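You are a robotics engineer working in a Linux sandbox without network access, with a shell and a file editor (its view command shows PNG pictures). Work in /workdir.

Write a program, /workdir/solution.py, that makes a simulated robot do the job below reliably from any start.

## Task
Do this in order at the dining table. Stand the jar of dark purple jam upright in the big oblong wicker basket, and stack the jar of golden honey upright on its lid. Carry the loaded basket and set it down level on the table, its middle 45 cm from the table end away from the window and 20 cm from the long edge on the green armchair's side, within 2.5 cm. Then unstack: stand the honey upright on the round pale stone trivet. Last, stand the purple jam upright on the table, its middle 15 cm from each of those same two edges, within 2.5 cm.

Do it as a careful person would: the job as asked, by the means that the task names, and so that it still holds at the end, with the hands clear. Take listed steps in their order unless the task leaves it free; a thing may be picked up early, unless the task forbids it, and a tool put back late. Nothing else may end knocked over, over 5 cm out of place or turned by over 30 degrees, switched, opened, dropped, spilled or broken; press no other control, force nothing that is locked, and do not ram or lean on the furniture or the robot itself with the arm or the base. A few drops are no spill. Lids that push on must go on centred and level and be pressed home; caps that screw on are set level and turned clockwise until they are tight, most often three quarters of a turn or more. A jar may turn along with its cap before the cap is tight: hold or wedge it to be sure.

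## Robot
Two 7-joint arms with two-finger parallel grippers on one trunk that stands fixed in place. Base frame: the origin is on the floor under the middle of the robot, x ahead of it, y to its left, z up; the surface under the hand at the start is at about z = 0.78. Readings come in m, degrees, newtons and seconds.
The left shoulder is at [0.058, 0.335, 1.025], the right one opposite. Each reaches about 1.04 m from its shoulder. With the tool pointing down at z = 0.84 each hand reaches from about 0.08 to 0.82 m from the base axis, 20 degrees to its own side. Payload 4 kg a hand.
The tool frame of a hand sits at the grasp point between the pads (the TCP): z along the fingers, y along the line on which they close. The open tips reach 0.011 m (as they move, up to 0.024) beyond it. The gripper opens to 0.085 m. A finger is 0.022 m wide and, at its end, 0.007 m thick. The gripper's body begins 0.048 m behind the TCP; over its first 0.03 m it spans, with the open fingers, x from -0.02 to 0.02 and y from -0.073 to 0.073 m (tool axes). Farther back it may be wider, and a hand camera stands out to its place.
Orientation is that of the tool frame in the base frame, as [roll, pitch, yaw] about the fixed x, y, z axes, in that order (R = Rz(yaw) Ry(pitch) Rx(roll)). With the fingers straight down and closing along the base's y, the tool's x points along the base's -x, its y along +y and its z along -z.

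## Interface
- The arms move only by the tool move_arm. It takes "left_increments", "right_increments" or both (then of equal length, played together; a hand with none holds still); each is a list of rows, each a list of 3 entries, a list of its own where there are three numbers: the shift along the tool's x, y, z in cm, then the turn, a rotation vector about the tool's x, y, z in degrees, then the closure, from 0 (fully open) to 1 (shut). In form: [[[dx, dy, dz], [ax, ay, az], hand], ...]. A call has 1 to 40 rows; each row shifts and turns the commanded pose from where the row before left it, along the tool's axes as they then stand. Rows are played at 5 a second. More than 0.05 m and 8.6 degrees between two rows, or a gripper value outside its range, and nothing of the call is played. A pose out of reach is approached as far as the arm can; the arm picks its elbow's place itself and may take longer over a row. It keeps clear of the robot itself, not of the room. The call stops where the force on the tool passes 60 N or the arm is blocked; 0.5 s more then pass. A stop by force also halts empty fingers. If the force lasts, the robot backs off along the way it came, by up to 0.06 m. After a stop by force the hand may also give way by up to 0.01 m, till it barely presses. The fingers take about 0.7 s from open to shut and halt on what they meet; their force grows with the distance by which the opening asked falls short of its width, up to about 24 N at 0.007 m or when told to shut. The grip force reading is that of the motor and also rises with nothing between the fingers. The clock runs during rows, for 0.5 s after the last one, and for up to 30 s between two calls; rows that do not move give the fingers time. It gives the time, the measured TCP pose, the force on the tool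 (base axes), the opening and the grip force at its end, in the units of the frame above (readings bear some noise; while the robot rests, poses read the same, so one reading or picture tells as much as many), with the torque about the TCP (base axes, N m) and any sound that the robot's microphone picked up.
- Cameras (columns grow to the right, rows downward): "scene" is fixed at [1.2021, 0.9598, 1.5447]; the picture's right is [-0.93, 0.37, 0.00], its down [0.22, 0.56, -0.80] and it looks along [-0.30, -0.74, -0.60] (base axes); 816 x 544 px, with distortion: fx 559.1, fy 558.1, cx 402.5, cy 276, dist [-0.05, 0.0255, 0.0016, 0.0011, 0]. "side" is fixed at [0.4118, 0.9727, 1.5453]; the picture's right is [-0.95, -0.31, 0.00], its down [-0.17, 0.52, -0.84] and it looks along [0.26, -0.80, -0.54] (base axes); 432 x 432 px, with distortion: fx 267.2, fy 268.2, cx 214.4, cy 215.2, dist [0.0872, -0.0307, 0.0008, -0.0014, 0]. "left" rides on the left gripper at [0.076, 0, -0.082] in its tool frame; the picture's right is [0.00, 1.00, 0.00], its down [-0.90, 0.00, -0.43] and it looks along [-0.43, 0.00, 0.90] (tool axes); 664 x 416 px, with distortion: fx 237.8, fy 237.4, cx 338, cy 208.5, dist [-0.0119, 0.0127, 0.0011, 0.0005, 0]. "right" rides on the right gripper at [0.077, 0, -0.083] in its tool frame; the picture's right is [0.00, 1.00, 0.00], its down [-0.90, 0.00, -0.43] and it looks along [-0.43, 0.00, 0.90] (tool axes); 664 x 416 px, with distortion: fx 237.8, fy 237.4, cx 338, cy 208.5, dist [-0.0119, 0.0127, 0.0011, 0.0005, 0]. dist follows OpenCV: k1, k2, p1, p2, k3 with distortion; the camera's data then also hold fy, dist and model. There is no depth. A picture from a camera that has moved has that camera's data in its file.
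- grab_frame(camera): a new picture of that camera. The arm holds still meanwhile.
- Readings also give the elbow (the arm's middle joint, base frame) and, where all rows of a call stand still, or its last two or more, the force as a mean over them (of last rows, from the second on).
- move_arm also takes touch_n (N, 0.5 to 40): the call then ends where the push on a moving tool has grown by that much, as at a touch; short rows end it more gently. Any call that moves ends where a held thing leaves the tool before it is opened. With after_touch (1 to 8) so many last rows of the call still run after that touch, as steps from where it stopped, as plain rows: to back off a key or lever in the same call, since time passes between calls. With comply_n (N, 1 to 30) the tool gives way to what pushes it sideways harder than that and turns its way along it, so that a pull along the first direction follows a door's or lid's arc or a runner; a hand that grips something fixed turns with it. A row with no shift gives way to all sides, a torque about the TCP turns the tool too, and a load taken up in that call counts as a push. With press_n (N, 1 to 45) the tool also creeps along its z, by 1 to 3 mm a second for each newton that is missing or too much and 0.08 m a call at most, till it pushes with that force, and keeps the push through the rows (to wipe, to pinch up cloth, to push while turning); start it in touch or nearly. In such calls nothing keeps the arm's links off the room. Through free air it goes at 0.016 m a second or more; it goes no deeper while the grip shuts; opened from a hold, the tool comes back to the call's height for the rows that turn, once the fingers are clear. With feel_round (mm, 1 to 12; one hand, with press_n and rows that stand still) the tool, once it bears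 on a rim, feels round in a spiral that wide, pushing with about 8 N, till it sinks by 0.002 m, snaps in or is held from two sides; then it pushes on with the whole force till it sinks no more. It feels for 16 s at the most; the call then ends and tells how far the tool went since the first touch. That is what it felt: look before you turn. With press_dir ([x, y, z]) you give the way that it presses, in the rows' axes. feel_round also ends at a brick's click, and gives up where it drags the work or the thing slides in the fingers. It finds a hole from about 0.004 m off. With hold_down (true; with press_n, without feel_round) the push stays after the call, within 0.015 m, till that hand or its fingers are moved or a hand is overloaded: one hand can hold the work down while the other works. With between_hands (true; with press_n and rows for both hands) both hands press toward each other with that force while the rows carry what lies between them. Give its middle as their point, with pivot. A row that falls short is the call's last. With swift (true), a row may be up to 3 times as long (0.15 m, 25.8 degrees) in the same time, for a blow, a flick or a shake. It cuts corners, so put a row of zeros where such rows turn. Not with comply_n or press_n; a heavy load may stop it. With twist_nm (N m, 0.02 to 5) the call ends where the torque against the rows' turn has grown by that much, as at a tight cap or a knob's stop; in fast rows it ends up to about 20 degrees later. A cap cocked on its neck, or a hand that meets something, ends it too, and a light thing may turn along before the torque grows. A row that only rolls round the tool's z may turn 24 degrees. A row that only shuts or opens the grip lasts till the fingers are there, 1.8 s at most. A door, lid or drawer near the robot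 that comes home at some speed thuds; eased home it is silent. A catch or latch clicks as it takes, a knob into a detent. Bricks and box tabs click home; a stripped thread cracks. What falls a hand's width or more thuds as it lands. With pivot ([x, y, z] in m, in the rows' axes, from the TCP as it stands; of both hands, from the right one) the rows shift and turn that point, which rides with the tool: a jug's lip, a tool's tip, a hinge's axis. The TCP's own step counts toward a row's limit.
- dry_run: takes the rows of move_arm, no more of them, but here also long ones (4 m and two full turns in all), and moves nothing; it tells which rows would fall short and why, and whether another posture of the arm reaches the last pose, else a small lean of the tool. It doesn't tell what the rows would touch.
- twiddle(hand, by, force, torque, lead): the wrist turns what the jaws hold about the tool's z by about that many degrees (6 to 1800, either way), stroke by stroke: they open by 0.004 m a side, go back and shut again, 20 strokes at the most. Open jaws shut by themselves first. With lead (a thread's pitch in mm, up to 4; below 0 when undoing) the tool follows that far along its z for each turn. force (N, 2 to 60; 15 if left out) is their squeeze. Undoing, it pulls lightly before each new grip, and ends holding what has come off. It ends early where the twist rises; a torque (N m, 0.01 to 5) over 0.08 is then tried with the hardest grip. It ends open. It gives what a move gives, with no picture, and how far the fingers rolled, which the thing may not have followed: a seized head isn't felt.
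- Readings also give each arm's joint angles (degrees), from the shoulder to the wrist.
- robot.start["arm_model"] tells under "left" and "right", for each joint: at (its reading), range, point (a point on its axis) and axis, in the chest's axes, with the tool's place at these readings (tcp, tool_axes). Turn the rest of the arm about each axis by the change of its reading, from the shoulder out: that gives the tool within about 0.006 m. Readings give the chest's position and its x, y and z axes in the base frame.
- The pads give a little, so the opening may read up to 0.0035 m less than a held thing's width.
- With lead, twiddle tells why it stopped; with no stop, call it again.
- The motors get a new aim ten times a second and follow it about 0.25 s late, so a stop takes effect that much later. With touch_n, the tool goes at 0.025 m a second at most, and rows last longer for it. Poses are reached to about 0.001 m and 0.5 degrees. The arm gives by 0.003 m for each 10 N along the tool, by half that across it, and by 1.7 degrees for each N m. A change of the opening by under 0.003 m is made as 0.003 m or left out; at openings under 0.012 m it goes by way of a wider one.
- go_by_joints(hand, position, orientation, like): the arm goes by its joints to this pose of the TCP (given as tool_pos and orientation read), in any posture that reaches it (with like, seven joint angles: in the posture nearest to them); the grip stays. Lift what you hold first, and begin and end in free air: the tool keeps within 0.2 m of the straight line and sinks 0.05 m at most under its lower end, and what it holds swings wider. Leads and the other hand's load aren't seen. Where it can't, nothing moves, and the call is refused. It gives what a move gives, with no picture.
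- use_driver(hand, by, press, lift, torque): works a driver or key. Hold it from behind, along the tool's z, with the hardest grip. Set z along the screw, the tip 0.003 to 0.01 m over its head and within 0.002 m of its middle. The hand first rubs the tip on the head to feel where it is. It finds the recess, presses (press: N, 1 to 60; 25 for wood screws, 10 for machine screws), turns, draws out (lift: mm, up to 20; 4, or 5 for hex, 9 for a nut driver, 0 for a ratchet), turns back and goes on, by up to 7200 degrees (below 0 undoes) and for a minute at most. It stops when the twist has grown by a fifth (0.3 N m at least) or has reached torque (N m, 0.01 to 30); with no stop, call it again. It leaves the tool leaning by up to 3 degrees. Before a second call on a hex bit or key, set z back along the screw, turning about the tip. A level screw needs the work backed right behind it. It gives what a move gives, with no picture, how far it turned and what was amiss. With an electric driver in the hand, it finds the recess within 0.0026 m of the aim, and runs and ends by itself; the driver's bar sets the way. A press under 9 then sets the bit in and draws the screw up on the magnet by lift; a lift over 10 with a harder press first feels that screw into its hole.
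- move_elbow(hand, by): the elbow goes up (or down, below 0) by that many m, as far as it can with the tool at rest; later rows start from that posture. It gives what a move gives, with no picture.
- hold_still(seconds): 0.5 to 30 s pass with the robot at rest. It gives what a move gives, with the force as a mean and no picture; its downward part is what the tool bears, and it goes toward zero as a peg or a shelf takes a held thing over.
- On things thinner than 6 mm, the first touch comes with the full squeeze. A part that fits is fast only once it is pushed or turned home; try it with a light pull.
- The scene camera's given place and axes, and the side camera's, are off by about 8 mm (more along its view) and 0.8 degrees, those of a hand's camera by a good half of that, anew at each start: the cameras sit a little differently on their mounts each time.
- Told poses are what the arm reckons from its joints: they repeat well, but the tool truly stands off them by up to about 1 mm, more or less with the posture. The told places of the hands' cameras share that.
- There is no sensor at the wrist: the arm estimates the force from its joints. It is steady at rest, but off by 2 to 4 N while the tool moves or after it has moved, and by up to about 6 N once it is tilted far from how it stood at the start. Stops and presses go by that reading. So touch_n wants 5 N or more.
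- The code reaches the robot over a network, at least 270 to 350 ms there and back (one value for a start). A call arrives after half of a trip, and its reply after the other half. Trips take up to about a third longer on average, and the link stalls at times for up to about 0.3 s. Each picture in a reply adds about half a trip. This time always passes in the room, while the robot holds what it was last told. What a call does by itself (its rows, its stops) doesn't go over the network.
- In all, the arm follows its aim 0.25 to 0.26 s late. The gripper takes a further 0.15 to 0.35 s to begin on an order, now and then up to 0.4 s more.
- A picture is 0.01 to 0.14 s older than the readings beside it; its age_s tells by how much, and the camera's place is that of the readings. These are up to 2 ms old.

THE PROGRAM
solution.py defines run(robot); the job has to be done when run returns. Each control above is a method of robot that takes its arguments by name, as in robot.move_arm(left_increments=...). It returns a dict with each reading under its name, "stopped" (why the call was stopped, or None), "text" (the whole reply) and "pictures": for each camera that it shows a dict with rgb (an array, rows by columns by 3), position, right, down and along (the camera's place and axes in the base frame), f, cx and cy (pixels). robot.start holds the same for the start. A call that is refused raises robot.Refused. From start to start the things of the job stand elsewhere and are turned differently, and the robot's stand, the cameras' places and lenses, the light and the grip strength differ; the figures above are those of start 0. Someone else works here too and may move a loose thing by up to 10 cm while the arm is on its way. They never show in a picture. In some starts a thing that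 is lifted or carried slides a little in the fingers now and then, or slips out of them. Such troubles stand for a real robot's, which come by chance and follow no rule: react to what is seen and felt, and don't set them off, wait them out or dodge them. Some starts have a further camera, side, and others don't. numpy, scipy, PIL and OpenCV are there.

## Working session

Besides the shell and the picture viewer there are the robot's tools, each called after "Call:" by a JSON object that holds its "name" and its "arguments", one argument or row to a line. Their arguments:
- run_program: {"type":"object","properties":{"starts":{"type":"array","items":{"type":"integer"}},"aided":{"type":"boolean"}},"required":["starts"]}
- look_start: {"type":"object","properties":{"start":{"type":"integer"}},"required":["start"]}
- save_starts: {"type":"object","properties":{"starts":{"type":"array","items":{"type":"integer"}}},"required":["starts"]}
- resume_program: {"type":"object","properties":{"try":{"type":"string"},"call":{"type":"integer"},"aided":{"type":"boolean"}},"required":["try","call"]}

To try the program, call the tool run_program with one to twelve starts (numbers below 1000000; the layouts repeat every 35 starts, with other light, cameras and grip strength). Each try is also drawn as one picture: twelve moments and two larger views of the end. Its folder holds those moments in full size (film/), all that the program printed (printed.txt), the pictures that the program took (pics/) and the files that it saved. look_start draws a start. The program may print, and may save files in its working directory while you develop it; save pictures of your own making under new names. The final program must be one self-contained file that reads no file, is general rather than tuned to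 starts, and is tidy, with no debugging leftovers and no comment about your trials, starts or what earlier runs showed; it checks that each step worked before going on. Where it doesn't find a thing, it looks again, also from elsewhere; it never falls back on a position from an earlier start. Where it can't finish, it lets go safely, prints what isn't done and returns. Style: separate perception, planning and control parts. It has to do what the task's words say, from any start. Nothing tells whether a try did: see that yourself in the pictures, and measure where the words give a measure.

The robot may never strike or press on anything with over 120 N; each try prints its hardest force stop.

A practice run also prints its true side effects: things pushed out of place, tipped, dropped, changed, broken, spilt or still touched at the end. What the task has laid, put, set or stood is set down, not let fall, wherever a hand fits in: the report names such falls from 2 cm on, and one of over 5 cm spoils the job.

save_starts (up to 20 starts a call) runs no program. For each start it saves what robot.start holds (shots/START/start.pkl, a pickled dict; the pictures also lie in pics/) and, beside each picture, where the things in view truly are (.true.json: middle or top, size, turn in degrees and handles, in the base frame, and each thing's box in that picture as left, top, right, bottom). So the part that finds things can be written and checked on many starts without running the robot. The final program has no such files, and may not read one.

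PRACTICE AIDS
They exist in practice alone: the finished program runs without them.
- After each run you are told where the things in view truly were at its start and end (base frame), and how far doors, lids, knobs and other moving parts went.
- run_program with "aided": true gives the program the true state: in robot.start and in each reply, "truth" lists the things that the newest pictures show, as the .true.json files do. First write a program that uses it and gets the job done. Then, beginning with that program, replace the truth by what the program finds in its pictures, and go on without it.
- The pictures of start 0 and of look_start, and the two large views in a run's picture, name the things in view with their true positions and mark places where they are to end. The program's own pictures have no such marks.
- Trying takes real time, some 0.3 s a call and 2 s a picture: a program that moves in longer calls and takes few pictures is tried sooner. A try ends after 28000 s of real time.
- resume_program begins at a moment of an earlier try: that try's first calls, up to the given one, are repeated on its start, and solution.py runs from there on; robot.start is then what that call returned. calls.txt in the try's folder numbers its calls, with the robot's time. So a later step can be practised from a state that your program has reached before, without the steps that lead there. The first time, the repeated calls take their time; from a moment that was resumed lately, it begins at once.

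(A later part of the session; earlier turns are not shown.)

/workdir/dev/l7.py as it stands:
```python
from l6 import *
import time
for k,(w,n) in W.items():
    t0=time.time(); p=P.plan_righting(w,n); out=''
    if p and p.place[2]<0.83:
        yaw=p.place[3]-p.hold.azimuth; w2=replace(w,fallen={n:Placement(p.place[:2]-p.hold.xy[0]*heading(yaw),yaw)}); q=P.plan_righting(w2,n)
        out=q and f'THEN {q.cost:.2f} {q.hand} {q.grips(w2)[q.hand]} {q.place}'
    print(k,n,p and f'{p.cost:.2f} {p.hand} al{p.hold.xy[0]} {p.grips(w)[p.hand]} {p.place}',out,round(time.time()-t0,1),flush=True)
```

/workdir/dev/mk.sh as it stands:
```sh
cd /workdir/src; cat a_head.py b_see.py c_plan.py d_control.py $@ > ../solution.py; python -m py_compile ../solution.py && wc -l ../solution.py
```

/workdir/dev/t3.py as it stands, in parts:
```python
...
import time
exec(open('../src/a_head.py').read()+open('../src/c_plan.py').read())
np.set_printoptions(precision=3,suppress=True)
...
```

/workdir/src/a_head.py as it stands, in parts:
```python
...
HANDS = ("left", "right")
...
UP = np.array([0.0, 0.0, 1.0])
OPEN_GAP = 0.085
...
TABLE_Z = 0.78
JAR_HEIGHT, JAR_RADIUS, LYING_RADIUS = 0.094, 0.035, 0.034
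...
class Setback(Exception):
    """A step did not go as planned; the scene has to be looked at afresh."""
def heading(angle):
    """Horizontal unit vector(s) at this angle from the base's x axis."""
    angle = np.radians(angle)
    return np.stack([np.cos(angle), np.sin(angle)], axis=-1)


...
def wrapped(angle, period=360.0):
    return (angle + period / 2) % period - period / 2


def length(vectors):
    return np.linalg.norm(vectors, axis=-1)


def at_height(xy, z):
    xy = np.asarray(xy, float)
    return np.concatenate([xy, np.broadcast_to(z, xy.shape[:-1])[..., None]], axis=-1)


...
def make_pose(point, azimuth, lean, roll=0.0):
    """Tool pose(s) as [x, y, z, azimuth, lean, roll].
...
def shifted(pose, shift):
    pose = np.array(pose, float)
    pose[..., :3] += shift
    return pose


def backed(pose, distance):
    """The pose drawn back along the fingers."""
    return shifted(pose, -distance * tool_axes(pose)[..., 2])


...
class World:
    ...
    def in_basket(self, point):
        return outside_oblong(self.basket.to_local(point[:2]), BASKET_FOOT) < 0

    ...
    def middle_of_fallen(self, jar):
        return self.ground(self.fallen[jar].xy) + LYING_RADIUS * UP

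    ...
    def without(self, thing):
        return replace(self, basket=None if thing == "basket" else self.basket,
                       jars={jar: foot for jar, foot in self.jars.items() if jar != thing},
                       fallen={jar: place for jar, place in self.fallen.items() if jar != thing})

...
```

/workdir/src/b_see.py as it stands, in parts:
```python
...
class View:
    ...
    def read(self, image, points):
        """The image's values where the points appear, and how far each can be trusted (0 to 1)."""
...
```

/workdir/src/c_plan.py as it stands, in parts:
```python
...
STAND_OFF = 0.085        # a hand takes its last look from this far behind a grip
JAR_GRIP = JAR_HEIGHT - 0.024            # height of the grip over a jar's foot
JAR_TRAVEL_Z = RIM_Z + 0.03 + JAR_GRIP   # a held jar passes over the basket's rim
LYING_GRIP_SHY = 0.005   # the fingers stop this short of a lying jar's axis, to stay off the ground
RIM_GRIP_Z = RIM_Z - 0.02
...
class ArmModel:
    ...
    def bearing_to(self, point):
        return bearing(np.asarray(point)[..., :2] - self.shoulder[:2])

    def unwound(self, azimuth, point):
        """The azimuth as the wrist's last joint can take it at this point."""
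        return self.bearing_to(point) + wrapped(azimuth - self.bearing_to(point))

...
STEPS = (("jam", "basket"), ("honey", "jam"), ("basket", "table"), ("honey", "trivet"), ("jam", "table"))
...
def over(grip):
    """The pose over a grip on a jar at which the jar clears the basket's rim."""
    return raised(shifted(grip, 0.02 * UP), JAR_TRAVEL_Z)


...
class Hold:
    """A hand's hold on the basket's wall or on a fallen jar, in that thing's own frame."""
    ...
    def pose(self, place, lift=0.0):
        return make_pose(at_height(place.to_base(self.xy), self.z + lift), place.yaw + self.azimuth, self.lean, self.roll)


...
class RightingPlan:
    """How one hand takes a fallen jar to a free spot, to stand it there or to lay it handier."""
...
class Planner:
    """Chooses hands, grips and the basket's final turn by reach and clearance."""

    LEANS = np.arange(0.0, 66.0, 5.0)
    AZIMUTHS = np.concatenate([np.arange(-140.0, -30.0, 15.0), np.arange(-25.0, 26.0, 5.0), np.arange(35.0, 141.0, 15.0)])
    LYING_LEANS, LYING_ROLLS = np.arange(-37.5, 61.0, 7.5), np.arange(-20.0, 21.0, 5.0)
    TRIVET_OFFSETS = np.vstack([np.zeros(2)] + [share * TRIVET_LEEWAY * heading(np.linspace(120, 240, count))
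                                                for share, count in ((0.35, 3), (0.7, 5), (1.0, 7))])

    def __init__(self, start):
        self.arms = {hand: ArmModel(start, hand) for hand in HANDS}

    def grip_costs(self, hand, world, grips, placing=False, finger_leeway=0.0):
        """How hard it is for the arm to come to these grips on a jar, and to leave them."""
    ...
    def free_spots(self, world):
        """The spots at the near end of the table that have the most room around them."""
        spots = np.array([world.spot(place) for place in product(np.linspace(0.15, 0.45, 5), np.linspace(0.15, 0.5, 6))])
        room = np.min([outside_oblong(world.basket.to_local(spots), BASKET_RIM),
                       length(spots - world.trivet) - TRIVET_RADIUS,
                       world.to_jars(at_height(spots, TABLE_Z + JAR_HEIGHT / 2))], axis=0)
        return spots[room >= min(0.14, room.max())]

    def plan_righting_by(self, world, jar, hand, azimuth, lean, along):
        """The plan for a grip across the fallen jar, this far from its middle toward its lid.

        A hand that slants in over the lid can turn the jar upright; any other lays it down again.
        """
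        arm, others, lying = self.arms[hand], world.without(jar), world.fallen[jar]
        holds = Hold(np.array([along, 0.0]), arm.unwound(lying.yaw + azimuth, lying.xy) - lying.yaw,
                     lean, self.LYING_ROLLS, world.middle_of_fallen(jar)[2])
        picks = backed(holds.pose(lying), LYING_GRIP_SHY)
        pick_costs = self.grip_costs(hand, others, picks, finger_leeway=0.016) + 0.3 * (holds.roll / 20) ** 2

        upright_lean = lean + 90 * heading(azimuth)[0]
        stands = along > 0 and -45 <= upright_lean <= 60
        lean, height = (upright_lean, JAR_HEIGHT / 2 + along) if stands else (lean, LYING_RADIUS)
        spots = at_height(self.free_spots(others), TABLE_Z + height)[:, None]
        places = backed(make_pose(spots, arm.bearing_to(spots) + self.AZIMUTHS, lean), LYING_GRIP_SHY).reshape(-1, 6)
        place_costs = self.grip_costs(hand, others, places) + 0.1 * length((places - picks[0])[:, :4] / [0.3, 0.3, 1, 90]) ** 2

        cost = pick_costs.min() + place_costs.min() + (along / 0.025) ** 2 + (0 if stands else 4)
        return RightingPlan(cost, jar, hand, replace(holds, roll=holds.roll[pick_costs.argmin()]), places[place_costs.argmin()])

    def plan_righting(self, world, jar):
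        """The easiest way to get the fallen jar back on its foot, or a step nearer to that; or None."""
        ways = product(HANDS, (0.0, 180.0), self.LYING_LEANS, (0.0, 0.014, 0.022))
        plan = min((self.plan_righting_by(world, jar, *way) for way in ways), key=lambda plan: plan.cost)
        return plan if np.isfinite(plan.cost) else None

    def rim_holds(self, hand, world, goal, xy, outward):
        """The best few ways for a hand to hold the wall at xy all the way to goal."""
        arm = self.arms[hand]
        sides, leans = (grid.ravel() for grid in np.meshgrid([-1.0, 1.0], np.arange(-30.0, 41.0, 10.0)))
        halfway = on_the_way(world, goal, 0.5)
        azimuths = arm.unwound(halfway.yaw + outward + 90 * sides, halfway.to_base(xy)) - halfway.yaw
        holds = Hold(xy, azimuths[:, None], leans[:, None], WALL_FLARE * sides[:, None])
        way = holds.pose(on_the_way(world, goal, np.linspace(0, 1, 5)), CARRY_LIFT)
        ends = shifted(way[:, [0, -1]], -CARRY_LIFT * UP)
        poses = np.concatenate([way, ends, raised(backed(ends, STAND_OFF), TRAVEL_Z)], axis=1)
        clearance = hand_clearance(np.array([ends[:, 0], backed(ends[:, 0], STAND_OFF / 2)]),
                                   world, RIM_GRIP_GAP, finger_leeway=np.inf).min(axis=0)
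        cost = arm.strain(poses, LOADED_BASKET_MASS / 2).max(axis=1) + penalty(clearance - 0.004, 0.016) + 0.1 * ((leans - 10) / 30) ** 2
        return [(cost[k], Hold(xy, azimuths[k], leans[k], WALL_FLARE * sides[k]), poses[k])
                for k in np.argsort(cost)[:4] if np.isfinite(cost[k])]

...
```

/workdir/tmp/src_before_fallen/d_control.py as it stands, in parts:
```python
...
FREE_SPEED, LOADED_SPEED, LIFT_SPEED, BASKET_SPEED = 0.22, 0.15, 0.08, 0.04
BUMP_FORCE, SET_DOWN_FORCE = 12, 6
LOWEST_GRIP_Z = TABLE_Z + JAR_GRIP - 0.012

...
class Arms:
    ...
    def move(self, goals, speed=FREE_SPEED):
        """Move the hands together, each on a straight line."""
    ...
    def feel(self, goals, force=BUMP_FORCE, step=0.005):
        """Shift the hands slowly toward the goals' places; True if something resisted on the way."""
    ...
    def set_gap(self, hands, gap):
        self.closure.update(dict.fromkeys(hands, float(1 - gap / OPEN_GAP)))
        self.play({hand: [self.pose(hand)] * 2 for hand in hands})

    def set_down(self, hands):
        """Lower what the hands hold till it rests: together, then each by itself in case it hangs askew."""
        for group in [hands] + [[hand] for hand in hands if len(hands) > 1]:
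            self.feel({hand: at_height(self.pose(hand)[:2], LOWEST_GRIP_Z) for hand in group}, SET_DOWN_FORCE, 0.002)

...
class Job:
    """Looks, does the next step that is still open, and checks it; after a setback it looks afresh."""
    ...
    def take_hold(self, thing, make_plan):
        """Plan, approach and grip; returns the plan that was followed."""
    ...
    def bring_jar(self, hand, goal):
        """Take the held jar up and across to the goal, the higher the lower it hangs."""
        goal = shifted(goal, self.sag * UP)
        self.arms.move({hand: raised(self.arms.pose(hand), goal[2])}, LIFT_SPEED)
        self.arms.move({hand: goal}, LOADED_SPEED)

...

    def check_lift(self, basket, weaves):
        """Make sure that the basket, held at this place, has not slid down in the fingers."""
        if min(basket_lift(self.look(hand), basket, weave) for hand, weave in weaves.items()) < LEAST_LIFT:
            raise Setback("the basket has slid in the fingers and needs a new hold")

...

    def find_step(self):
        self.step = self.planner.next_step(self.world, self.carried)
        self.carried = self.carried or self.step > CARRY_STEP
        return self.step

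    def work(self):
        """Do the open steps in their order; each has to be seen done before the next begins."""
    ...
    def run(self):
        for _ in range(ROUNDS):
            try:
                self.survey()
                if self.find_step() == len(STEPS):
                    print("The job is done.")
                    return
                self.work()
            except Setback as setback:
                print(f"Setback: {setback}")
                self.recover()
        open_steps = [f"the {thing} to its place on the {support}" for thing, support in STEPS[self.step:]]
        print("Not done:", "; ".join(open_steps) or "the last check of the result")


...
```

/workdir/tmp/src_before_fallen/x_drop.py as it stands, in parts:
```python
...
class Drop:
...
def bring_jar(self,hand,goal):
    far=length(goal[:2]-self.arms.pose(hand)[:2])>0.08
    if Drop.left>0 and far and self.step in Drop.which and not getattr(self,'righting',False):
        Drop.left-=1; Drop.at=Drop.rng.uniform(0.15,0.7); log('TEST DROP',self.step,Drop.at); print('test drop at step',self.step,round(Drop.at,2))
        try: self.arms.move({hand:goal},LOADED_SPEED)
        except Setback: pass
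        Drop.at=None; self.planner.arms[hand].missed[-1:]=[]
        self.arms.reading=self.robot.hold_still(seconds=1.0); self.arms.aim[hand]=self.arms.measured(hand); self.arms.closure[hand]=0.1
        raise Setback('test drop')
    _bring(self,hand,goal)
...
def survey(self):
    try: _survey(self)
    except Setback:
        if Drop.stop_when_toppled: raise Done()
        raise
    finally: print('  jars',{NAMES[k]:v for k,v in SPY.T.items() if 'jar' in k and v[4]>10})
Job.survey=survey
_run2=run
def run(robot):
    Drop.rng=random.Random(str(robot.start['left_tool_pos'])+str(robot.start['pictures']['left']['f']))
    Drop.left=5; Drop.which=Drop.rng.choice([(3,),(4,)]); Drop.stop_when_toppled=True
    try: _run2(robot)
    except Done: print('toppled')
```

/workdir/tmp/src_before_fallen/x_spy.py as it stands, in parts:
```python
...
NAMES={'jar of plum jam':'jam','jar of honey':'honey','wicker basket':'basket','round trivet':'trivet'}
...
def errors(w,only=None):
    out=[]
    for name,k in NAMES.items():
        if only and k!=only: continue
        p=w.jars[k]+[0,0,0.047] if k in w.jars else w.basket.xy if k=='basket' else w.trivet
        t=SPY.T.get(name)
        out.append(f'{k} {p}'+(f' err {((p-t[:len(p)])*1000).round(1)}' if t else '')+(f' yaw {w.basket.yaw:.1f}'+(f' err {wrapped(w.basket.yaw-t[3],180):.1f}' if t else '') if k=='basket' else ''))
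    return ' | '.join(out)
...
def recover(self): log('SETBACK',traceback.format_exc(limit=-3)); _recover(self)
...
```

```bash
cd /workdir; python - <<'E'
def sub(s,a,b):
    assert s.count(a)==1,(s.count(a),a); return s.replace(a,b)
p='src/c_plan.py'; s=open(p).read()
a=s.index('    def plan_righting_by('); b=s.index('    def rim_holds(')
s=s[:a]+'''    def plan_righting_by(self, world, jar, hand, azimuth, lean, along):
        """The plan for a grip across the fallen jar, this far from its middle toward its lid; or None.

        A hand that slants in over the lid can turn the jar upright. Any other
        lays it down again near the robot, with the lid not pointing away.
        """
        arm, others, lying = self.arms[hand], world.without(jar), world.fallen[jar]
        holds = Hold(np.array([along, 0.0]), arm.unwound(lying.yaw + azimuth, lying.xy) - lying.yaw,
                     lean, self.LYING_ROLLS, world.middle_of_fallen(jar)[2])
        picks = backed(holds.pose(lying), LYING_GRIP_SHY)
        pick_costs = self.grip_costs(hand, others, picks, finger_leeway=0.016) + 0.3 * (holds.roll / 20) ** 2
        if not np.isfinite(pick_costs.min()):
            return None

        upright_lean = lean + 90 * heading(azimuth)[0]
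        stands = along >= RIGHTING_GRIP and -45 <= upright_lean <= 60
        lean, height = (upright_lean, JAR_HEIGHT / 2 + along) if stands else (lean, LYING_RADIUS)
        turns = self.AZIMUTHS if stands else self.AZIMUTHS[np.abs(wrapped(self.AZIMUTHS - azimuth)) >= 75]
        spots = at_height(self.free_spots(others), TABLE_Z + height)[:, None]
        places = backed(make_pose(spots, arm.bearing_to(spots) + turns, lean), LYING_GRIP_SHY).reshape(-1, 6)
        place_costs = self.grip_costs(hand, others, places) + length((places - picks[0])[:, :4] / [1, 1, 1, 300]) ** 2

        cost = pick_costs.min() + place_costs.min() + (along / 0.025) ** 2 + (0 if stands else 4)
        hold = replace(holds, roll=holds.roll[pick_costs.argmin()])
        return RightingPlan(cost, jar, hand, hold, places[place_costs.argmin()]) if np.isfinite(cost) else None

    def plan_righting(self, world, jar):
        """The easiest way to get the fallen jar back on its foot, or a step nearer to that; or None."""
        ways = product(HANDS, (0.0, 180.0), self.LYING_LEANS, RIGHTING_GRIP * np.linspace(0, 1.5, 4))
        plans = filter(None, (self.plan_righting_by(world, jar, *way) for way in ways))
        return min(plans, key=lambda plan: plan.cost, default=None)

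'''+s[b:]
s=sub(s,'LYING_GRIP_SHY = 0.005','''RIGHTING_GRIP = 0.014    # a lying jar is gripped this far from its middle to be stood up, so the palm clears its lid
LYING_GRIP_SHY = 0.005''')
s=sub(s,'np.arange(-37.5, 61.0, 7.5)','np.arange(-35.0, 61.0, 5.0)')
open(p,'w').write(s)

p='src/d_control.py'; s=open(p).read()
s=sub(s,'LOWEST_GRIP_Z = TABLE_Z + JAR_GRIP - 0.012','LOWEST_GRIP_Z = TABLE_Z + LYING_RADIUS - 0.005')
s=sub(s,'''    def check_lift(self''','''    def right_jar(self, jar):
        """Take a jar that has fallen over to a free spot, where it is stood up or laid handier for that."""
        arms = self.arms
        plan = self.take_hold(jar, lambda: self.planner.plan_righting(self.world, jar))
        hand, self.sag = plan.hand, 0.0
        arms.move({hand: backed(arms.pose(hand), 0.02)}, LIFT_SPEED)
        self.bring_jar(hand, over(plan.place))
        arms.feel({hand: shifted(plan.place, 0.02 * UP)}, SET_DOWN_FORCE)
        arms.set_down([hand])
        arms.set_gap([hand], OPEN_GAP)
        arms.move({hand: backed(arms.pose(hand), STAND_OFF)}, LOADED_SPEED)

    def check_lift(self''')
s=sub(s,'''    def find_step(self):
''','''    def find_step(self):
        if self.world.fallen:
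            raise Setback("a jar has fallen over")
''')
s=sub(s,'''                if self.find_step() == len(STEPS):
                    print("The job is done.")
                    return
                self.work()
''','''                if self.world.fallen:
                    self.right_jar(min(self.world.fallen, key=lambda jar: self.world.in_basket(self.world.fallen[jar].xy)))
                elif self.find_step() < len(STEPS):
                    self.work()
                else:
                    print("The job is done.")
                    return
''')
open(p,'w').write(s)
E
cd dev; python l7.py
```

```text
115 jam 0.45 right al0.014 [  0.4    0.18   0.82 150.   -30.    -5.  ] [ 0.33  0.21  0.84 88.81 60.    0.  ]  0.9
t52 honey 4.74 left al0.007 [  0.74   0.1    0.83 -43.    20.     0.  ] [ 0.4  -0.14  0.82 26.15 20.    0.  ] THEN 0.41 left [  0.41  -0.14   0.82  26.15 -30.   -10.  ] [ 0.4  -0.14  0.84 11.15 60.    0.  ] 1.6
116 honey 4.90 right al0.0 [  0.7   -0.     0.82 -52.   -10.    20.  ] [  0.41  -0.14   0.82 -50.36 -10.     0.  ] THEN 0.35 right [  0.42  -0.15   0.82 -50.36 -35.     0.  ] [  0.4   -0.14   0.84 -35.36  55.     0.  ] 1.5
117 jam 0.99 right al0.014 [  0.39   0.24   0.82 143.   -30.   -20.  ] [  0.33  -0.     0.84 101.35  60.     0.  ]  1.1
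118 honey 0.40 left al0.014 [ 0.7  -0.09  0.82  6.   60.    0.  ] [  0.48  -0.14   0.85  61.62 -30.     0.  ]  1.0
119 honey None  0.1
120 jam 0.62 left al0.014 [  0.34   0.3    0.82 102.   -35.    10.  ] [ 0.33 -0.02  0.84 12.46 55.    0.  ]  1.5
121 honey 4.19 right al0.0 [ 0.79 -0.05  0.82  4.   30.    0.  ] [  0.4   -0.14   0.82 -50.36  30.     0.  ] THEN 0.35 right [  0.41  -0.15   0.82 -50.36 -35.     0.  ] [  0.4   -0.14   0.84 -35.36  55.     0.  ] 1.6
122 jam 4.11 left al0.0 [  0.76   0.28   0.82 -21.    25.     0.  ] [  0.56   0.21   0.82 -94.1   25.     0.  ] THEN 0.68 left [  0.55   0.2    0.82 -94.1  -30.    10.  ] [  0.55   0.21   0.84 -79.1   60.     0.  ] 1.5
123 jam 5.57 right al0.0 [ 0.68  0.24  0.82 63.   60.   15.  ] [  0.46  -0.07   0.82 114.01  60.     0.  ] THEN 0.36 right [  0.45  -0.06   0.82 114.01 -30.    -5.  ] [ 0.46 -0.07  0.84 99.01 60.    0.  ] 2.0
124 honey 6.01 left al0.014 [ 0.87  0.16  0.84 -9.   35.   -5.  ] [ 0.4  -0.14  0.82 26.15 35.    0.  ] THEN 0.52 left [  0.4   -0.14   0.82  26.15 -30.   -10.  ] [ 0.4  -0.14  0.84 11.15 60.    0.  ] 1.6
125 honey None  0.1
126 honey 7.33 right al0.007 [  0.8    0.06   0.84 156.   -30.   -20.  ] [  0.48  -0.14   0.82 120.03 -30.     0.  ] THEN 0.32 right [  0.48  -0.15   0.82 -59.97 -35.     0.  ] [  0.48  -0.14   0.84 -39.97  55.     0.  ] 1.4
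127 jam 5.72 left al0.0 [  0.52   0.16   0.83 -48.     5.   -20.  ] [   0.41   -0.02    0.82 -125.65    5.      0.  ] THEN 0.38 left [   0.4    -0.03    0.82 -125.65  -30.      5.  ] [   0.33   -0.02    0.84 -102.54   60.      0.  ] 1.8
```

```bash
cd /workdir; python - <<'E'
def sub(s,a,b):
    assert s.count(a)==1,(s.count(a),a); return s.replace(a,b)
p='src/c_plan.py'; s=open(p).read()
s=sub(s,'product(np.linspace(0.15, 0.45, 5), np.linspace(0.15, 0.5, 6))','product(np.linspace(0.19, 0.43, 4), np.linspace(0.15, 0.5, 6))')
open(p,'w').write(s)
p='src/x_spy.py'; s=open(p).read()
s=sub(s,"        p=w.jars[k]+[0,0,0.047] if k in w.jars","        p=w.middle_of_fallen(k) if k in w.fallen else w.jars[k]+[0,0,0.047] if k in w.jars")
s=sub(s,"if k=='basket' else ''))","if k=='basket' else '')+(f' FALLEN yaw {w.fallen[k].yaw:.0f} err {wrapped(w.fallen[k].yaw-t[3]-90,180):.0f}' if k in w.fallen and t else ''))")
open(p,'w').write(s)
p='src/x_drop.py'; s=open(p).read()
s=sub(s,"Drop.left=5; Drop.which=Drop.rng.choice([(3,),(4,)]); Drop.stop_when_toppled=True","Drop.left=3; Drop.which=Drop.rng.choice([(3,),(4,),(1,4),(0,3)])")
s=sub(s,"uniform(0.15,0.7)","uniform(0.05,0.65)")
s=sub(s,"_run2=run",'''ROUNDS=16
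_right=Job.right_jar
def right_jar(self,jar):
    self.righting=True
    try: _right(self,jar); print('  righted/moved',jar)
    finally: self.righting=False
Job.right_jar=right_jar
_run2=run''')
s=sub(s,"    finally: print('  jars',{NAMES[k]:v for k,v in SPY.T.items() if 'jar' in k and v[4]>10})","    finally:\n        f={NAMES[k]:v for k,v in SPY.T.items() if 'jar' in k and v[4]>10}\n        if f: print('  lying',f)")
open(p,'w').write(s)
E
sh dev/mk.sh x_spy.py x_drop.py
```

```text
1681 ../solution.py
```

Call:
{"name": "run_program", "arguments": {
  "starts": [116,117,121,122,123,124,127,128],
  "aided": true
}}

```text
start 116: the program ran to its end; ended at 1997 s after 686 calls; force stops 0; side effects: preserve tipped; preserve was dropped, not set down; jar of honey was let fall 17 cm into its place; picture: runs/015_start116/film.png
truly, at the start (base frame, m): jar of plum jam middle [0.503, 0.225, 0.827], turned -81.0 degrees; wicker basket top [0.426, -0.142, 0.788], turned 180.0 degrees; jar of honey middle [0.481, 0.077, 0.827], turned -6.0 degrees; wicker basket middle [0.426, -0.142, 0.845], turned 180.0 degrees; dining table top [0.85, 0.18, 0.78], turned 180.0 degrees; round trivet middle [0.894, 0.047, 0.79], turned 114.0 degrees; remote control power key middle [0.47, -0.34, 0.801], slid to -0.0 (shut 0.0, open 0.003); remote control middle [0.4, -0.34, 0.789], turned -90.0 degrees
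truly, at the end (base frame, m): jar of plum jam middle [0.632, 0.155, 0.835], turned -92.0 degrees; wicker basket top [0.633, 0.156, 0.788], turned -142.0 degrees; jar of honey middle [0.425, -0.258, 0.813], turned 153.0 degrees; wicker basket middle [0.633, 0.156, 0.845], turned -142.0 degrees; dining table top [0.85, 0.18, 0.78], turned 180.0 degrees; round trivet middle [0.894, 0.047, 0.79], turned 114.0 degrees; remote control power key middle [0.47, -0.34, 0.801], slid to -0.0 (shut 0.0, open 0.003); remote control middle [0.4, -0.34, 0.789], turned -90.0 degrees
truly, parts that move: remote control power key slides from 0 (shut) to 3 (open) mm: -0 at the start, -0 to -0 on the way, -0 at the end
test drop at step 3 0.43
Setback: test drop
  lying {'honey': [0.543, 0.094, 0.822, 136.0, 91]}
  righted/moved honey
  lying {'honey': [0.37, -0.073, 0.814, 132.0, 91]}
Setback: the honey is not where it was
  lying {'honey': [0.37, -0.073, 0.814, 132.0, 91]}
re-approach honey
re-approach honey
re-approach honey
  righted/moved honey
test drop at step 3 0.11
Setback: test drop
  lying {'honey': [0.324, -0.191, 0.814, 129.0, 91]}
re-approach honey
re-approach honey
re-approach honey
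Setback: the left hand fell short of its pose
  lying {'honey': [0.324, -0.191, 0.814, 129.0, 91]}
REFUSED go_by_joints it found no way there; nothing moved
DRY left hand would fall short: row 1, 2 (row 1: the arm would meet the other arm; short by 0.131 m and 0.0 degrees; another posture of the arm reaches the last pose)
re-approach honey
re-approach honey
re-approach honey
DRY left hand would fall short: row 1 (row 1: the arm would meet the other arm; short by 0.057 m and 0.0 degrees; another posture of the arm reaches the last pose)
re-approach honey
re-approach honey
Setback: the hand could not get to the honey
  lying {'honey': [0.324, -0.191, 0.814, 129.0, 91]}
Setback: the honey is not where it was
  lying {'honey': [0.324, -0.191, 0.814, 129.0, 91]}
  righted/moved honey
test drop at step 3 0.09
Setback: test drop
  lying {'honey': [0.439, -0.224, 0.814, 156.0, 91]}
re-approach honey
re-approach honey
re-approach honey
Setback: a hand met something on its way to the honey
  lying {'honey': [0.435, -0.234, 0.813, 157.0, 91]}
re-approach jam
re-approach jam
Setback: a hand met something on its way to the jam
  lying {'honey': [0.431, -0.242, 0.813, 155.0, 91]}
re-approach jam
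Setback: a hand met something on its way to the jam
  lying {'honey': [0.427, -0.254, 0.813, 154.0, 91]}
re-approach jam
re-approach jam
re-approach jam
re-approach jam
re-approach jam
Setback: the hand could not get to the jam
  lying {'honey': [0.427, -0.254, 0.813, 154.0, 91]}
re-approach jam
re-approach jam
re-approach jam
re-approach jam
re-approach jam
Setback: the hand could not get to the jam
  lying {'honey': [0.427, -0.254, 0.813, 154.0, 91]}
re-approach honey
re-approach honey
re-approach honey
Setback: a hand met something on its way to the honey
Not done: the honey to its place on the trivet; the jam to its place on the table
real time 3423 cpu 381 robot time 1996.5

start 117: the program ran to its end; ended at 1606 s after 522 calls; force stops 0; side effects: preserve tipped; preserve was dropped, not set down; jar of plum jam was let fall 16 cm into its place; picture: runs/015_start117/film.png
truly, at the start (base frame, m): jar of plum jam middle [0.448, 0.108, 0.827], turned 145.0 degrees; wicker basket top [0.339, -0.132, 0.788], turned 180.0 degrees; jar of honey middle [0.805, 0.19, 0.827], turned 113.0 degrees; wicker basket middle [0.339, -0.132, 0.845], turned 180.0 degrees; dining table top [0.85, 0.18, 0.78], turned 180.0 degrees; round trivet middle [0.798, 0.016, 0.79], turned -178.0 degrees; remote control power key middle [0.47, -0.34, 0.801], slid to -0.0 (shut 0.0, open 0.003); remote control middle [0.4, -0.34, 0.789], turned -90.0 degrees
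truly, at the end (base frame, m): jar of plum jam middle [0.368, 0.139, 0.814], turned -27.0 degrees; wicker basket top [0.339, -0.138, 0.788], turned -180.0 degrees; jar of honey middle [0.805, 0.19, 0.827], turned 113.0 degrees; wicker basket middle [0.339, -0.138, 0.845], turned -180.0 degrees; dining table top [0.85, 0.18, 0.78], turned 180.0 degrees; round trivet middle [0.798, 0.016, 0.79], turned -178.0 degrees
truly, parts that move: remote control power key slides from 0 (shut) to 3 (open) mm: -0 at the start, -0 to -0 on the way, -0 at the end
test drop at step 0 0.39
Setback: test drop
  lying {'jam': [0.35, 0.113, 0.814, -154.0, 91]}
re-approach jam
  righted/moved jam
test drop at step 0 0.61
Setback: test drop
  lying {'jam': [0.358, -0.192, 0.822, -5.0, 91]}
  righted/moved jam
  lying {'jam': [0.367, 0.135, 0.813, -26.0, 91]}
  righted/moved jam
  lying {'jam': [0.368, 0.14, 0.814, -29.0, 91]}
Setback: the jam is not where it was
  lying {'jam': [0.368, 0.14, 0.814, -29.0, 91]}
  righted/moved jam
  lying {'jam': [0.372, 0.137, 0.814, -26.0, 91]}
  righted/moved jam
  lying {'jam': [0.373, 0.127, 0.814, -28.0, 91]}
Setback: the jam is not where it was
  lying {'jam': [0.373, 0.127, 0.814, -28.0, 91]}
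re-approach jam
  righted/moved jam
  lying {'jam': [0.373, 0.136, 0.814, -28.0, 91]}
Setback: the jam is not where it was
  lying {'jam': [0.373, 0.136, 0.814, -28.0, 91]}
  righted/moved jam
  lying {'jam': [0.371, 0.141, 0.814, -25.0, 91]}
Setback: a hand met something on its way to the jam
  lying {'jam': [0.371, 0.141, 0.814, -25.0, 91]}
Setback: the fingers did not close on the jam
  lying {'jam': [0.374, 0.14, 0.814, -29.0, 91]}
re-approach jam
re-approach jam
Setback: a hand met something on its way to the jam
  lying {'jam': [0.374, 0.14, 0.814, -29.0, 91]}
re-approach jam
re-approach jam
  righted/moved jam
Not done: the jam to its place on the basket; the honey to its place on the jam; the basket to its place on the table; the honey to its place on the trivet; the jam to its place on the table
real time 2741 cpu 316 robot time 1605.6

start 121: the program ran to its end; ended at 1232 s after 443 calls; force stops 0; side effects: preserve was dropped, not set down; picture: runs/015_start121/film.png
truly, at the start (base frame, m): jar of plum jam middle [0.348, 0.058, 0.827], turned -51.0 degrees; wicker basket top [0.573, -0.128, 0.788], turned 180.0 degrees; jar of honey middle [0.618, 0.164, 0.827], turned 47.0 degrees; wicker basket middle [0.573, -0.128, 0.845], turned 180.0 degrees; dining table top [0.85, 0.18, 0.78], turned 180.0 degrees; round trivet middle [0.902, 0.042, 0.79], turned -127.0 degrees
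truly, at the end (base frame, m): jar of plum jam middle [0.331, 0.212, 0.827], turned 157.0 degrees; wicker basket top [0.631, 0.161, 0.788], turned -150.0 degrees; jar of honey middle [0.874, 0.028, 0.846], turned 40.0 degrees; wicker basket middle [0.631, 0.161, 0.845], turned -150.0 degrees; dining table top [0.85, 0.18, 0.78], turned 180.0 degrees; round trivet middle [0.902, 0.042, 0.79], turned -127.0 degrees; remote control power key middle [0.47, -0.34, 0.801], slid to -0.0 (shut 0.0, open 0.003); remote control middle [0.4, -0.34, 0.789], turned -90.0 degrees
truly, parts that move: remote control power key slides from 0 (shut) to 3 (open) mm: -0 at the start, -0 to -0 on the way, -0 at the end
test drop at step 4 0.63
Setback: test drop
SURVEY FAILED 6 a jar is not in sight
  lying {'jam': [0.27, 0.094, 0.814, -55.0, 91]}
re-approach jam
re-approach jam
re-approach jam
re-approach jam
re-approach jam
Setback: the hand could not get to the jam
  lying {'jam': [0.27, 0.094, 0.814, -55.0, 91]}
re-approach jam
re-approach jam
re-approach jam
re-approach jam
  righted/moved jam
test drop at step 4 0.42
Setback: test drop
  lying {'jam': [0.369, -0.095, 0.814, 19.0, 91]}
  righted/moved jam
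test drop at step 4 0.3
Setback: test drop
  lying {'jam': [0.443, -0.113, 0.814, 29.0, 91]}
re-approach jam
  righted/moved jam
The job is done.
real time 2166 cpu 201 robot time 1230.5

start 122: the program ran to its end; ended at 1863 s after 706 calls; force stops 0; side effects: preserve tipped; preserve was dropped, not set down; jar of plum jam was let fall 17 cm into its place; picture: runs/015_start122/film.png
truly, at the start (base frame, m): jar of plum jam middle [0.679, 0.312, 0.827], turned 70.0 degrees; wicker basket top [0.49, -0.111, 0.788], turned 180.0 degrees; jar of honey middle [0.77, 0.167, 0.827], turned 129.0 degrees; wicker basket middle [0.49, -0.111, 0.845], turned 180.0 degrees; dining table top [0.85, 0.18, 0.78], turned 180.0 degrees; round trivet middle [0.9, -0.05, 0.79], turned 180.0 degrees; remote control middle [0.4, -0.34, 0.789], turned -90.0 degrees; remote control power key middle [0.47, -0.34, 0.801], slid to -0.0 (shut 0.0, open 0.003)
truly, at the end (base frame, m): jar of plum jam middle [0.274, -0.003, 0.814], turned 112.0 degrees; wicker basket top [0.63, 0.16, 0.788], turned -180.0 degrees; jar of honey middle [0.883, -0.054, 0.846], turned 84.0 degrees; wicker basket middle [0.63, 0.16, 0.845], turned -180.0 degrees; dining table top [0.85, 0.18, 0.78], turned 180.0 degrees; round trivet middle [0.9, -0.05, 0.79], turned 180.0 degrees
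truly, parts that move: remote control power key slides from 0 (shut) to 3 (open) mm: -0 at the start, -0 to -0 on the way, -0 at the end
test drop at step 4 0.45
Setback: test drop
  lying {'jam': [0.404, 0.145, 0.814, 93.0, 91]}
REFUSED go_by_joints it found no way there; nothing moved
re-approach jam
REFUSED go_by_joints it found no way there; nothing moved
re-approach jam
REFUSED go_by_joints it found no way there; nothing moved
  righted/moved jam
test drop at step 4 0.53
Setback: test drop
  lying {'jam': [0.371, 0.005, 0.814, 31.0, 91]}
Setback: the jam is not where it was
  lying {'jam': [0.371, 0.005, 0.814, 31.0, 91]}
  righted/moved jam
test drop at step 4 0.36
Setback: test drop
  lying {'jam': [0.259, 0.0, 0.814, 95.0, 91]}
Setback: stopped in row 2 (left hand): the held thing left the tool; the commanded pose is now the measured one
  lying {'jam': [0.274, -0.003, 0.814, 112.0, 91]}
re-approach jam
re-approach jam
re-approach jam
re-approach jam
re-approach jam
Setback: the hand could not get to the jam
  lying {'jam': [0.274, -0.003, 0.814, 112.0, 91]}
re-approach jam
re-approach jam
re-approach jam
re-approach jam
re-approach jam
Setback: the hand could not get to the jam
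  lying {'jam': [0.274, -0.003, 0.814, 112.0, 91]}
re-approach jam
re-approach jam
re-approach jam
re-approach jam
re-approach jam
Setback: the hand could not get to the jam
  lying {'jam': [0.274, -0.003, 0.814, 112.0, 91]}
re-approach jam
re-approach jam
re-approach jam
re-approach jam
re-approach jam
Setback: the hand could not get to the jam
  lying {'jam': [0.274, -0.003, 0.814, 112.0, 91]}
re-approach jam
re-approach jam
re-approach jam
re-approach jam
re-approach jam
Setback: the hand could not get to the jam
  lying {'jam': [0.274, -0.003, 0.814, 112.0, 91]}
re-approach jam
re-approach jam
re-approach jam
re-approach jam
re-approach jam
Setback: the hand could not get to the jam
  lying {'jam': [0.274, -0.003, 0.814, 112.0, 91]}
Setback: the jam is not where it was
  lying {'jam': [0.274, -0.003, 0.814, 112.0, 91]}
re-approach jam
re-approach jam
re-approach jam
re-approach jam
re-approach jam
Setback: the hand could not get to the jam
  lying {'jam': [0.274, -0.003, 0.814, 112.0, 91]}
re-approach jam
re-approach jam
re-approach jam
re-approach jam
re-approach jam
Setback: the hand could not get to the jam
Not done: the jam to its place on the table
real time 3214 cpu 400 robot time 1862.8

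start 123: the program ran to its end; ended at 1131 s after 439 calls; force stops 0; side effects: preserve was dropped, not set down; picture: runs/015_start123/film.png
truly, at the start (base frame, m): jar of plum jam middle [0.451, 0.272, 0.827], turned -112.0 degrees; wicker basket top [0.46, -0.091, 0.788], turned 180.0 degrees; jar of honey middle [0.562, 0.104, 0.827], turned 38.0 degrees; wicker basket middle [0.46, -0.091, 0.845], turned 180.0 degrees; dining table top [0.9, 0.18, 0.78], turned 180.0 degrees; round trivet middle [0.902, 0.061, 0.79], turned 100.0 degrees
truly, at the end (base frame, m): jar of plum jam middle [0.381, 0.211, 0.827], turned -94.0 degrees; wicker basket top [0.67, 0.168, 0.788], turned -134.0 degrees; jar of honey middle [0.871, 0.028, 0.846], turned -127.0 degrees; wicker basket middle [0.67, 0.168, 0.845], turned -134.0 degrees; dining table top [0.9, 0.18, 0.78], turned 180.0 degrees; round trivet middle [0.902, 0.061, 0.79], turned 100.0 degrees; remote control power key middle [0.52, -0.34, 0.801], slid to -0.0 (shut 0.0, open 0.003); remote control middle [0.45, -0.34, 0.789], turned -90.0 degrees
truly, parts that move: remote control power key slides from 0 (shut) to 3 (open) mm: -0 at the start, -0 to -0 on the way, -0 at the end
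test drop at step 1 0.08
Setback: test drop
  lying {'honey': [0.626, 0.151, 0.814, -77.0, 91]}
  righted/moved honey
  lying {'honey': [0.576, 0.213, 0.814, -36.0, 91]}
re-approach honey
  righted/moved honey
test drop at step 1 0.11
Setback: test drop
  lying {'honey': [0.578, 0.296, 0.813, -6.0, 92]}
re-approach honey
re-approach honey
re-approach honey
re-approach honey
  righted/moved honey
test drop at step 1 0.51
Setback: test drop
  lying {'honey': [0.445, 0.073, 0.814, 178.0, 91]}
re-approach honey
re-approach honey
re-approach honey
  righted/moved honey
The job is done.
real time 2056 cpu 171 robot time 1129.5

start 124: the program ran to its end; ended at 2086 s after 485 calls; force stops 0; side effects: preserve tipped; preserve was dropped, not set down; jar of honey was let fall 8 cm into its place; picture: runs/015_start124/film.png
truly, at the start (base frame, m): jar of plum jam middle [0.397, 0.192, 0.827], turned 77.0 degrees; wicker basket top [0.369, -0.02, 0.788], turned 180.0 degrees; jar of honey middle [0.645, 0.156, 0.827], turned -64.0 degrees; wicker basket middle [0.369, -0.02, 0.845], turned 180.0 degrees; dining table top [0.85, 0.18, 0.78], turned 180.0 degrees; round trivet middle [0.845, 0.168, 0.79], turned -156.0 degrees; remote control middle [0.4, -0.34, 0.789], turned -90.0 degrees; remote control power key middle [0.47, -0.34, 0.801], slid to -0.0 (shut 0.0, open 0.003)
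truly, at the end (base frame, m): jar of plum jam middle [0.614, 0.164, 0.835], turned 132.0 degrees; jar of honey middle [0.695, 0.166, 0.902], turned 1.0 degrees; wicker basket middle [0.626, 0.161, 0.845], turned -97.0 degrees; dining table top [0.85, 0.18, 0.78], turned 180.0 degrees; round trivet middle [0.845, 0.168, 0.79], turned -156.0 degrees
truly, parts that move: remote control power key slides from 0 (shut) to 3 (open) mm: -0 at the start, -0 to -0 on the way, -0 at the end
.904, -15.0, 37]}
Setback: a jar is not in sight
SURVEY FAILED 6 a jar is not in sight
SURVEY FAILED 8 a jar is not in sight
SURVEY FAILED 10 a jar is not in sight
  lying {'honey': [0.695, 0.147, 0.904, -15.0, 37]}
Setback: a jar is not in sight
SURVEY FAILED 6 a jar is not in sight
SURVEY FAILED 8 a jar is not in sight
SURVEY FAILED 10 a jar is not in sight
  lying {'honey': [0.695, 0.147, 0.904, -15.0, 37]}
Setback: a jar is not in sight
SURVEY FAILED 6 a jar is not in sight
SURVEY FAILED 8 a jar is not in sight
SURVEY FAILED 10 a jar is not in sight
  lying {'honey': [0.695, 0.147, 0.904, -15.0, 37]}
Setback: a jar is not in sight
SURVEY FAILED 6 a jar is not in sight
SURVEY FAILED 8 a jar is not in sight
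SURVEY FAILED 10 a jar is not in sight
  lying {'honey': [0.695, 0.147, 0.904, -15.0, 37]}
Setback: a jar is not in sight
SURVEY FAILED 6 a jar is not in sight
SURVEY FAILED 8 a jar is not in sight
SURVEY FAILED 10 a jar is not in sight
  lying {'honey': [0.695, 0.147, 0.904, -15.0, 37]}
Setback: a jar is not in sight
SURVEY FAILED 6 a jar is not in sight
SURVEY FAILED 8 a jar is not in sight
SURVEY FAILED 10 a jar is not in sight
  lying {'honey': [0.695, 0.147, 0.904, -15.0, 37]}
Setback: a jar is not in sight
  lying {'honey': [0.695, 0.147, 0.904, -15.0, 37]}
Setback: the fingers did not close on the honey
SURVEY FAILED 6 a jar is not in sight
SURVEY FAILED 8 a jar is not in sight
  lying {'honey': [0.695, 0.166, 0.902, 1.0, 40]}
re-approach honey
re-approach honey
Setback: there is no safe way to move the honey
SURVEY FAILED 6 a jar is not in sight
SURVEY FAILED 8 a jar is not in sight
SURVEY FAILED 10 a jar is not in sight
  lying {'honey': [0.695, 0.166, 0.902, 1.0, 40]}
Setback: a jar is not in sight
SURVEY FAILED 6 a jar is not in sight
SURVEY FAILED 8 a jar is not in sight
  lying {'honey': [0.695, 0.166, 0.902, 1.0, 40]}
re-approach honey
re-approach honey
Setback: there is no safe way to move the honey
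SURVEY FAILED 6 a jar is not in sight
SURVEY FAILED 8 a jar is not in sight
SURVEY FAILED 10 a jar is not in sight
  lying {'honey': [0.695, 0.166, 0.902, 1.0, 40]}
Setback: a jar is not in sight
SURVEY FAILED 6 a jar is not in sight
SURVEY FAILED 8 a jar is not in sight
  lying {'honey': [0.695, 0.166, 0.902, 1.0, 40]}
re-approach honey
re-approach honey
re-approach honey
Setback: there is no safe way to move the honey
Not done: the honey to its place on the trivet; the jam to its place on the table
real time 4099 cpu 854 robot time 2086.3

start 127: the program ran to its end; ended at 2019 s after 766 calls; force stops 0; side effects: preserve tipped; preserve was dropped, not set down; jar of plum jam was let fall 13 cm into its place; picture: runs/015_start127/film.png
truly, at the start (base frame, m): jar of plum jam middle [0.609, 0.209, 0.827], turned -56.0 degrees; wicker basket top [0.389, -0.089, 0.788], turned 180.0 degrees; jar of honey middle [0.41, 0.126, 0.827], turned -114.0 degrees; wicker basket middle [0.389, -0.089, 0.845], turned 180.0 degrees; dining table top [0.85, 0.23, 0.78], turned 180.0 degrees; round trivet middle [0.827, 0.076, 0.79], turned -99.0 degrees; remote control middle [0.4, -0.29, 0.789], turned -90.0 degrees; remote control power key middle [0.47, -0.29, 0.801], slid to -0.0 (shut 0.0, open 0.003)
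truly, at the end (base frame, m): jar of plum jam middle [0.404, -0.047, 0.822], turned -179.0 degrees; wicker basket top [0.388, -0.091, 0.788], turned -180.0 degrees; jar of honey middle [0.41, 0.126, 0.827], turned -114.0 degrees; wicker basket middle [0.388, -0.091, 0.845], turned -180.0 degrees; dining table top [0.85, 0.23, 0.78], turned 180.0 degrees; round trivet middle [0.827, 0.076, 0.79], turned -99.0 degrees; remote control power key middle [0.47, -0.29, 0.801], slid to -0.0 (shut 0.0, open 0.003); remote control middle [0.4, -0.29, 0.789], turned -90.0 degrees
truly, parts that move: remote control power key slides from 0 (shut) to 3 (open) mm: -0 at the start, -0 to -0 on the way, -0 at the end
ck: the hand could not get to the jam
  lying {'jam': [0.579, 0.2, 0.814, -37.0, 91]}
re-approach jam
re-approach jam
re-approach jam
re-approach jam
re-approach jam
Setback: the hand could not get to the jam
  lying {'jam': [0.579, 0.2, 0.814, -37.0, 91]}
re-approach jam
re-approach jam
re-approach jam
re-approach jam
re-approach jam
Setback: the hand could not get to the jam
  lying {'jam': [0.579, 0.2, 0.814, -37.0, 91]}
re-approach jam
re-approach jam
re-approach jam
re-approach jam
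re-approach jam
Setback: the hand could not get to the jam
  lying {'jam': [0.579, 0.2, 0.814, -37.0, 91]}
re-approach jam
re-approach jam
re-approach jam
re-approach jam
re-approach jam
Setback: the hand could not get to the jam
  lying {'jam': [0.579, 0.2, 0.814, -37.0, 91]}
re-approach jam
re-approach jam
re-approach jam
re-approach jam
re-approach jam
Setback: the hand could not get to the jam
  lying {'jam': [0.579, 0.2, 0.814, -37.0, 91]}
  righted/moved jam
test drop at step 0 0.15
Setback: test drop
  lying {'jam': [0.494, 0.265, 0.814, -109.0, 91]}
DRY right hand would fall short: row 4, 5 (row 4: joint 4 at its end (1 is at the shoulder); short by 0.015 m and 26.0 degrees; another posture of the arm reaches the last pose)
re-approach jam
DRY right hand would fall short: row 4, 5 (row 4: joint 4 at its end (1 is at the shoulder); short by 0.035 m and 26.0 degrees; another posture of the arm reaches the last pose)
re-approach jam
DRY right hand would fall short: row 3, 4, 5, 6 (row 3: joint 4 at its end (1 is at the shoulder); short by 0.003 m and 6.0 degrees; another posture of the arm reaches the last pose)
re-approach jam
  righted/moved jam
test drop at step 0 0.61
Setback: test drop
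  lying {'jam': [0.404, -0.047, 0.822, -179.0, 91]}
re-approach honey
re-approach honey
re-approach honey
re-approach honey
re-approach honey
Setback: the hand could not get to the honey
  lying {'jam': [0.404, -0.047, 0.822, -179.0, 91]}
re-approach honey
re-approach honey
re-approach honey
re-approach honey
re-approach honey
Setback: the hand could not get to the honey
  lying {'jam': [0.404, -0.047, 0.822, -179.0, 91]}
re-approach honey
re-approach honey
re-approach honey
re-approach honey
re-approach honey
Setback: the hand could not get to the honey
Not done: the jam to its place on the basket; the honey to its place on the jam; the basket to its place on the table; the honey to its place on the trivet; the jam to its place on the table
real time 3522 cpu 425 robot time 2018.9

start 128: the program ran to its end; ended at 882 s after 351 calls; force stops 0; side effects: preserve was dropped, not set down; picture: runs/015_start128/film.png
truly, at the start (base frame, m): jar of plum jam middle [0.454, 0.282, 0.827], turned 87.0 degrees; wicker basket top [0.53, -0.12, 0.788], turned 180.0 degrees; jar of honey middle [0.467, 0.083, 0.827], turned 90.0 degrees; wicker basket middle [0.53, -0.12, 0.845], turned 180.0 degrees; dining table top [0.9, 0.18, 0.78], turned 180.0 degrees; round trivet middle [0.96, 0.108, 0.79], turned -109.0 degrees
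truly, at the end (base frame, m): jar of plum jam middle [0.383, 0.208, 0.827], turned -2.0 degrees; wicker basket top [0.686, 0.158, 0.788], turned 114.0 degrees; jar of honey middle [0.945, 0.149, 0.846], turned 24.0 degrees; wicker basket middle [0.686, 0.158, 0.845], turned 114.0 degrees; dining table top [0.9, 0.18, 0.78], turned 180.0 degrees; round trivet middle [0.96, 0.108, 0.79], turned -109.0 degrees; remote control power key middle [0.52, -0.34, 0.801], slid to -0.0 (shut 0.0, open 0.003); remote control middle [0.45, -0.34, 0.789], turned -90.0 degrees
truly, parts that move: remote control power key slides from 0 (shut) to 3 (open) mm: -0 at the start, -0 to -0 on the way, -0 at the end
test drop at step 3 0.55
Setback: test drop
test drop at step 3 0.19
Setback: test drop
test drop at step 3 0.48
Setback: test drop
  lying {'honey': [0.851, 0.282, 0.814, 49.0, 91]}
re-approach honey
  righted/moved honey
The job is done.
real time 1620 cpu 103 robot time 880.7
```

```bash
cd /workdir; grep -n "" runs/013_start115/calls.txt | sed -n 150,156p | cut -c1-150; grep -n "" runs/014_start122/calls.txt | sed -n 26,30p | cut -c1-150; ls shots | head -3; cat > src/x_resume.py <<'E'


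# dev only: start from the middle of an earlier try
import pickle
_init=Job.__init__
def init(self,robot):
    if 'arm_model' not in robot.start:
        s=pickle.load(open('/workdir/shots/0/start.pkl','rb')); robot.start=dict(robot.start,arm_model=s['arm_model']); robot.start.setdefault('chest position',s['chest position'])
    _init(self,robot)
    self.carried=robot.start['time_s']>260
    for h in HANDS: self.arms.closure[h]=float(robot.start[h+'_finger_gap']<0.08)
    self.recover()
Job.__init__=init
E
sh dev/mk.sh x_spy.py x_resume.py
```

```text
150:150 337.1 s move_arm
151:151 337.5 s grab_frame
152:152 341.2 s move_arm
153:153 343.0 s hold_still
154:154 345.1 s move_arm
155:155 346.7 s move_arm
156:156 348.7 s move_arm
26:26 67.2 s move_arm
27:27 70.1 s move_arm
28:28 72.0 s hold_still
29:29 73.7 s move_arm
30:30 75.3 s move_arm
0
1
10
1643 ../solution.py
```

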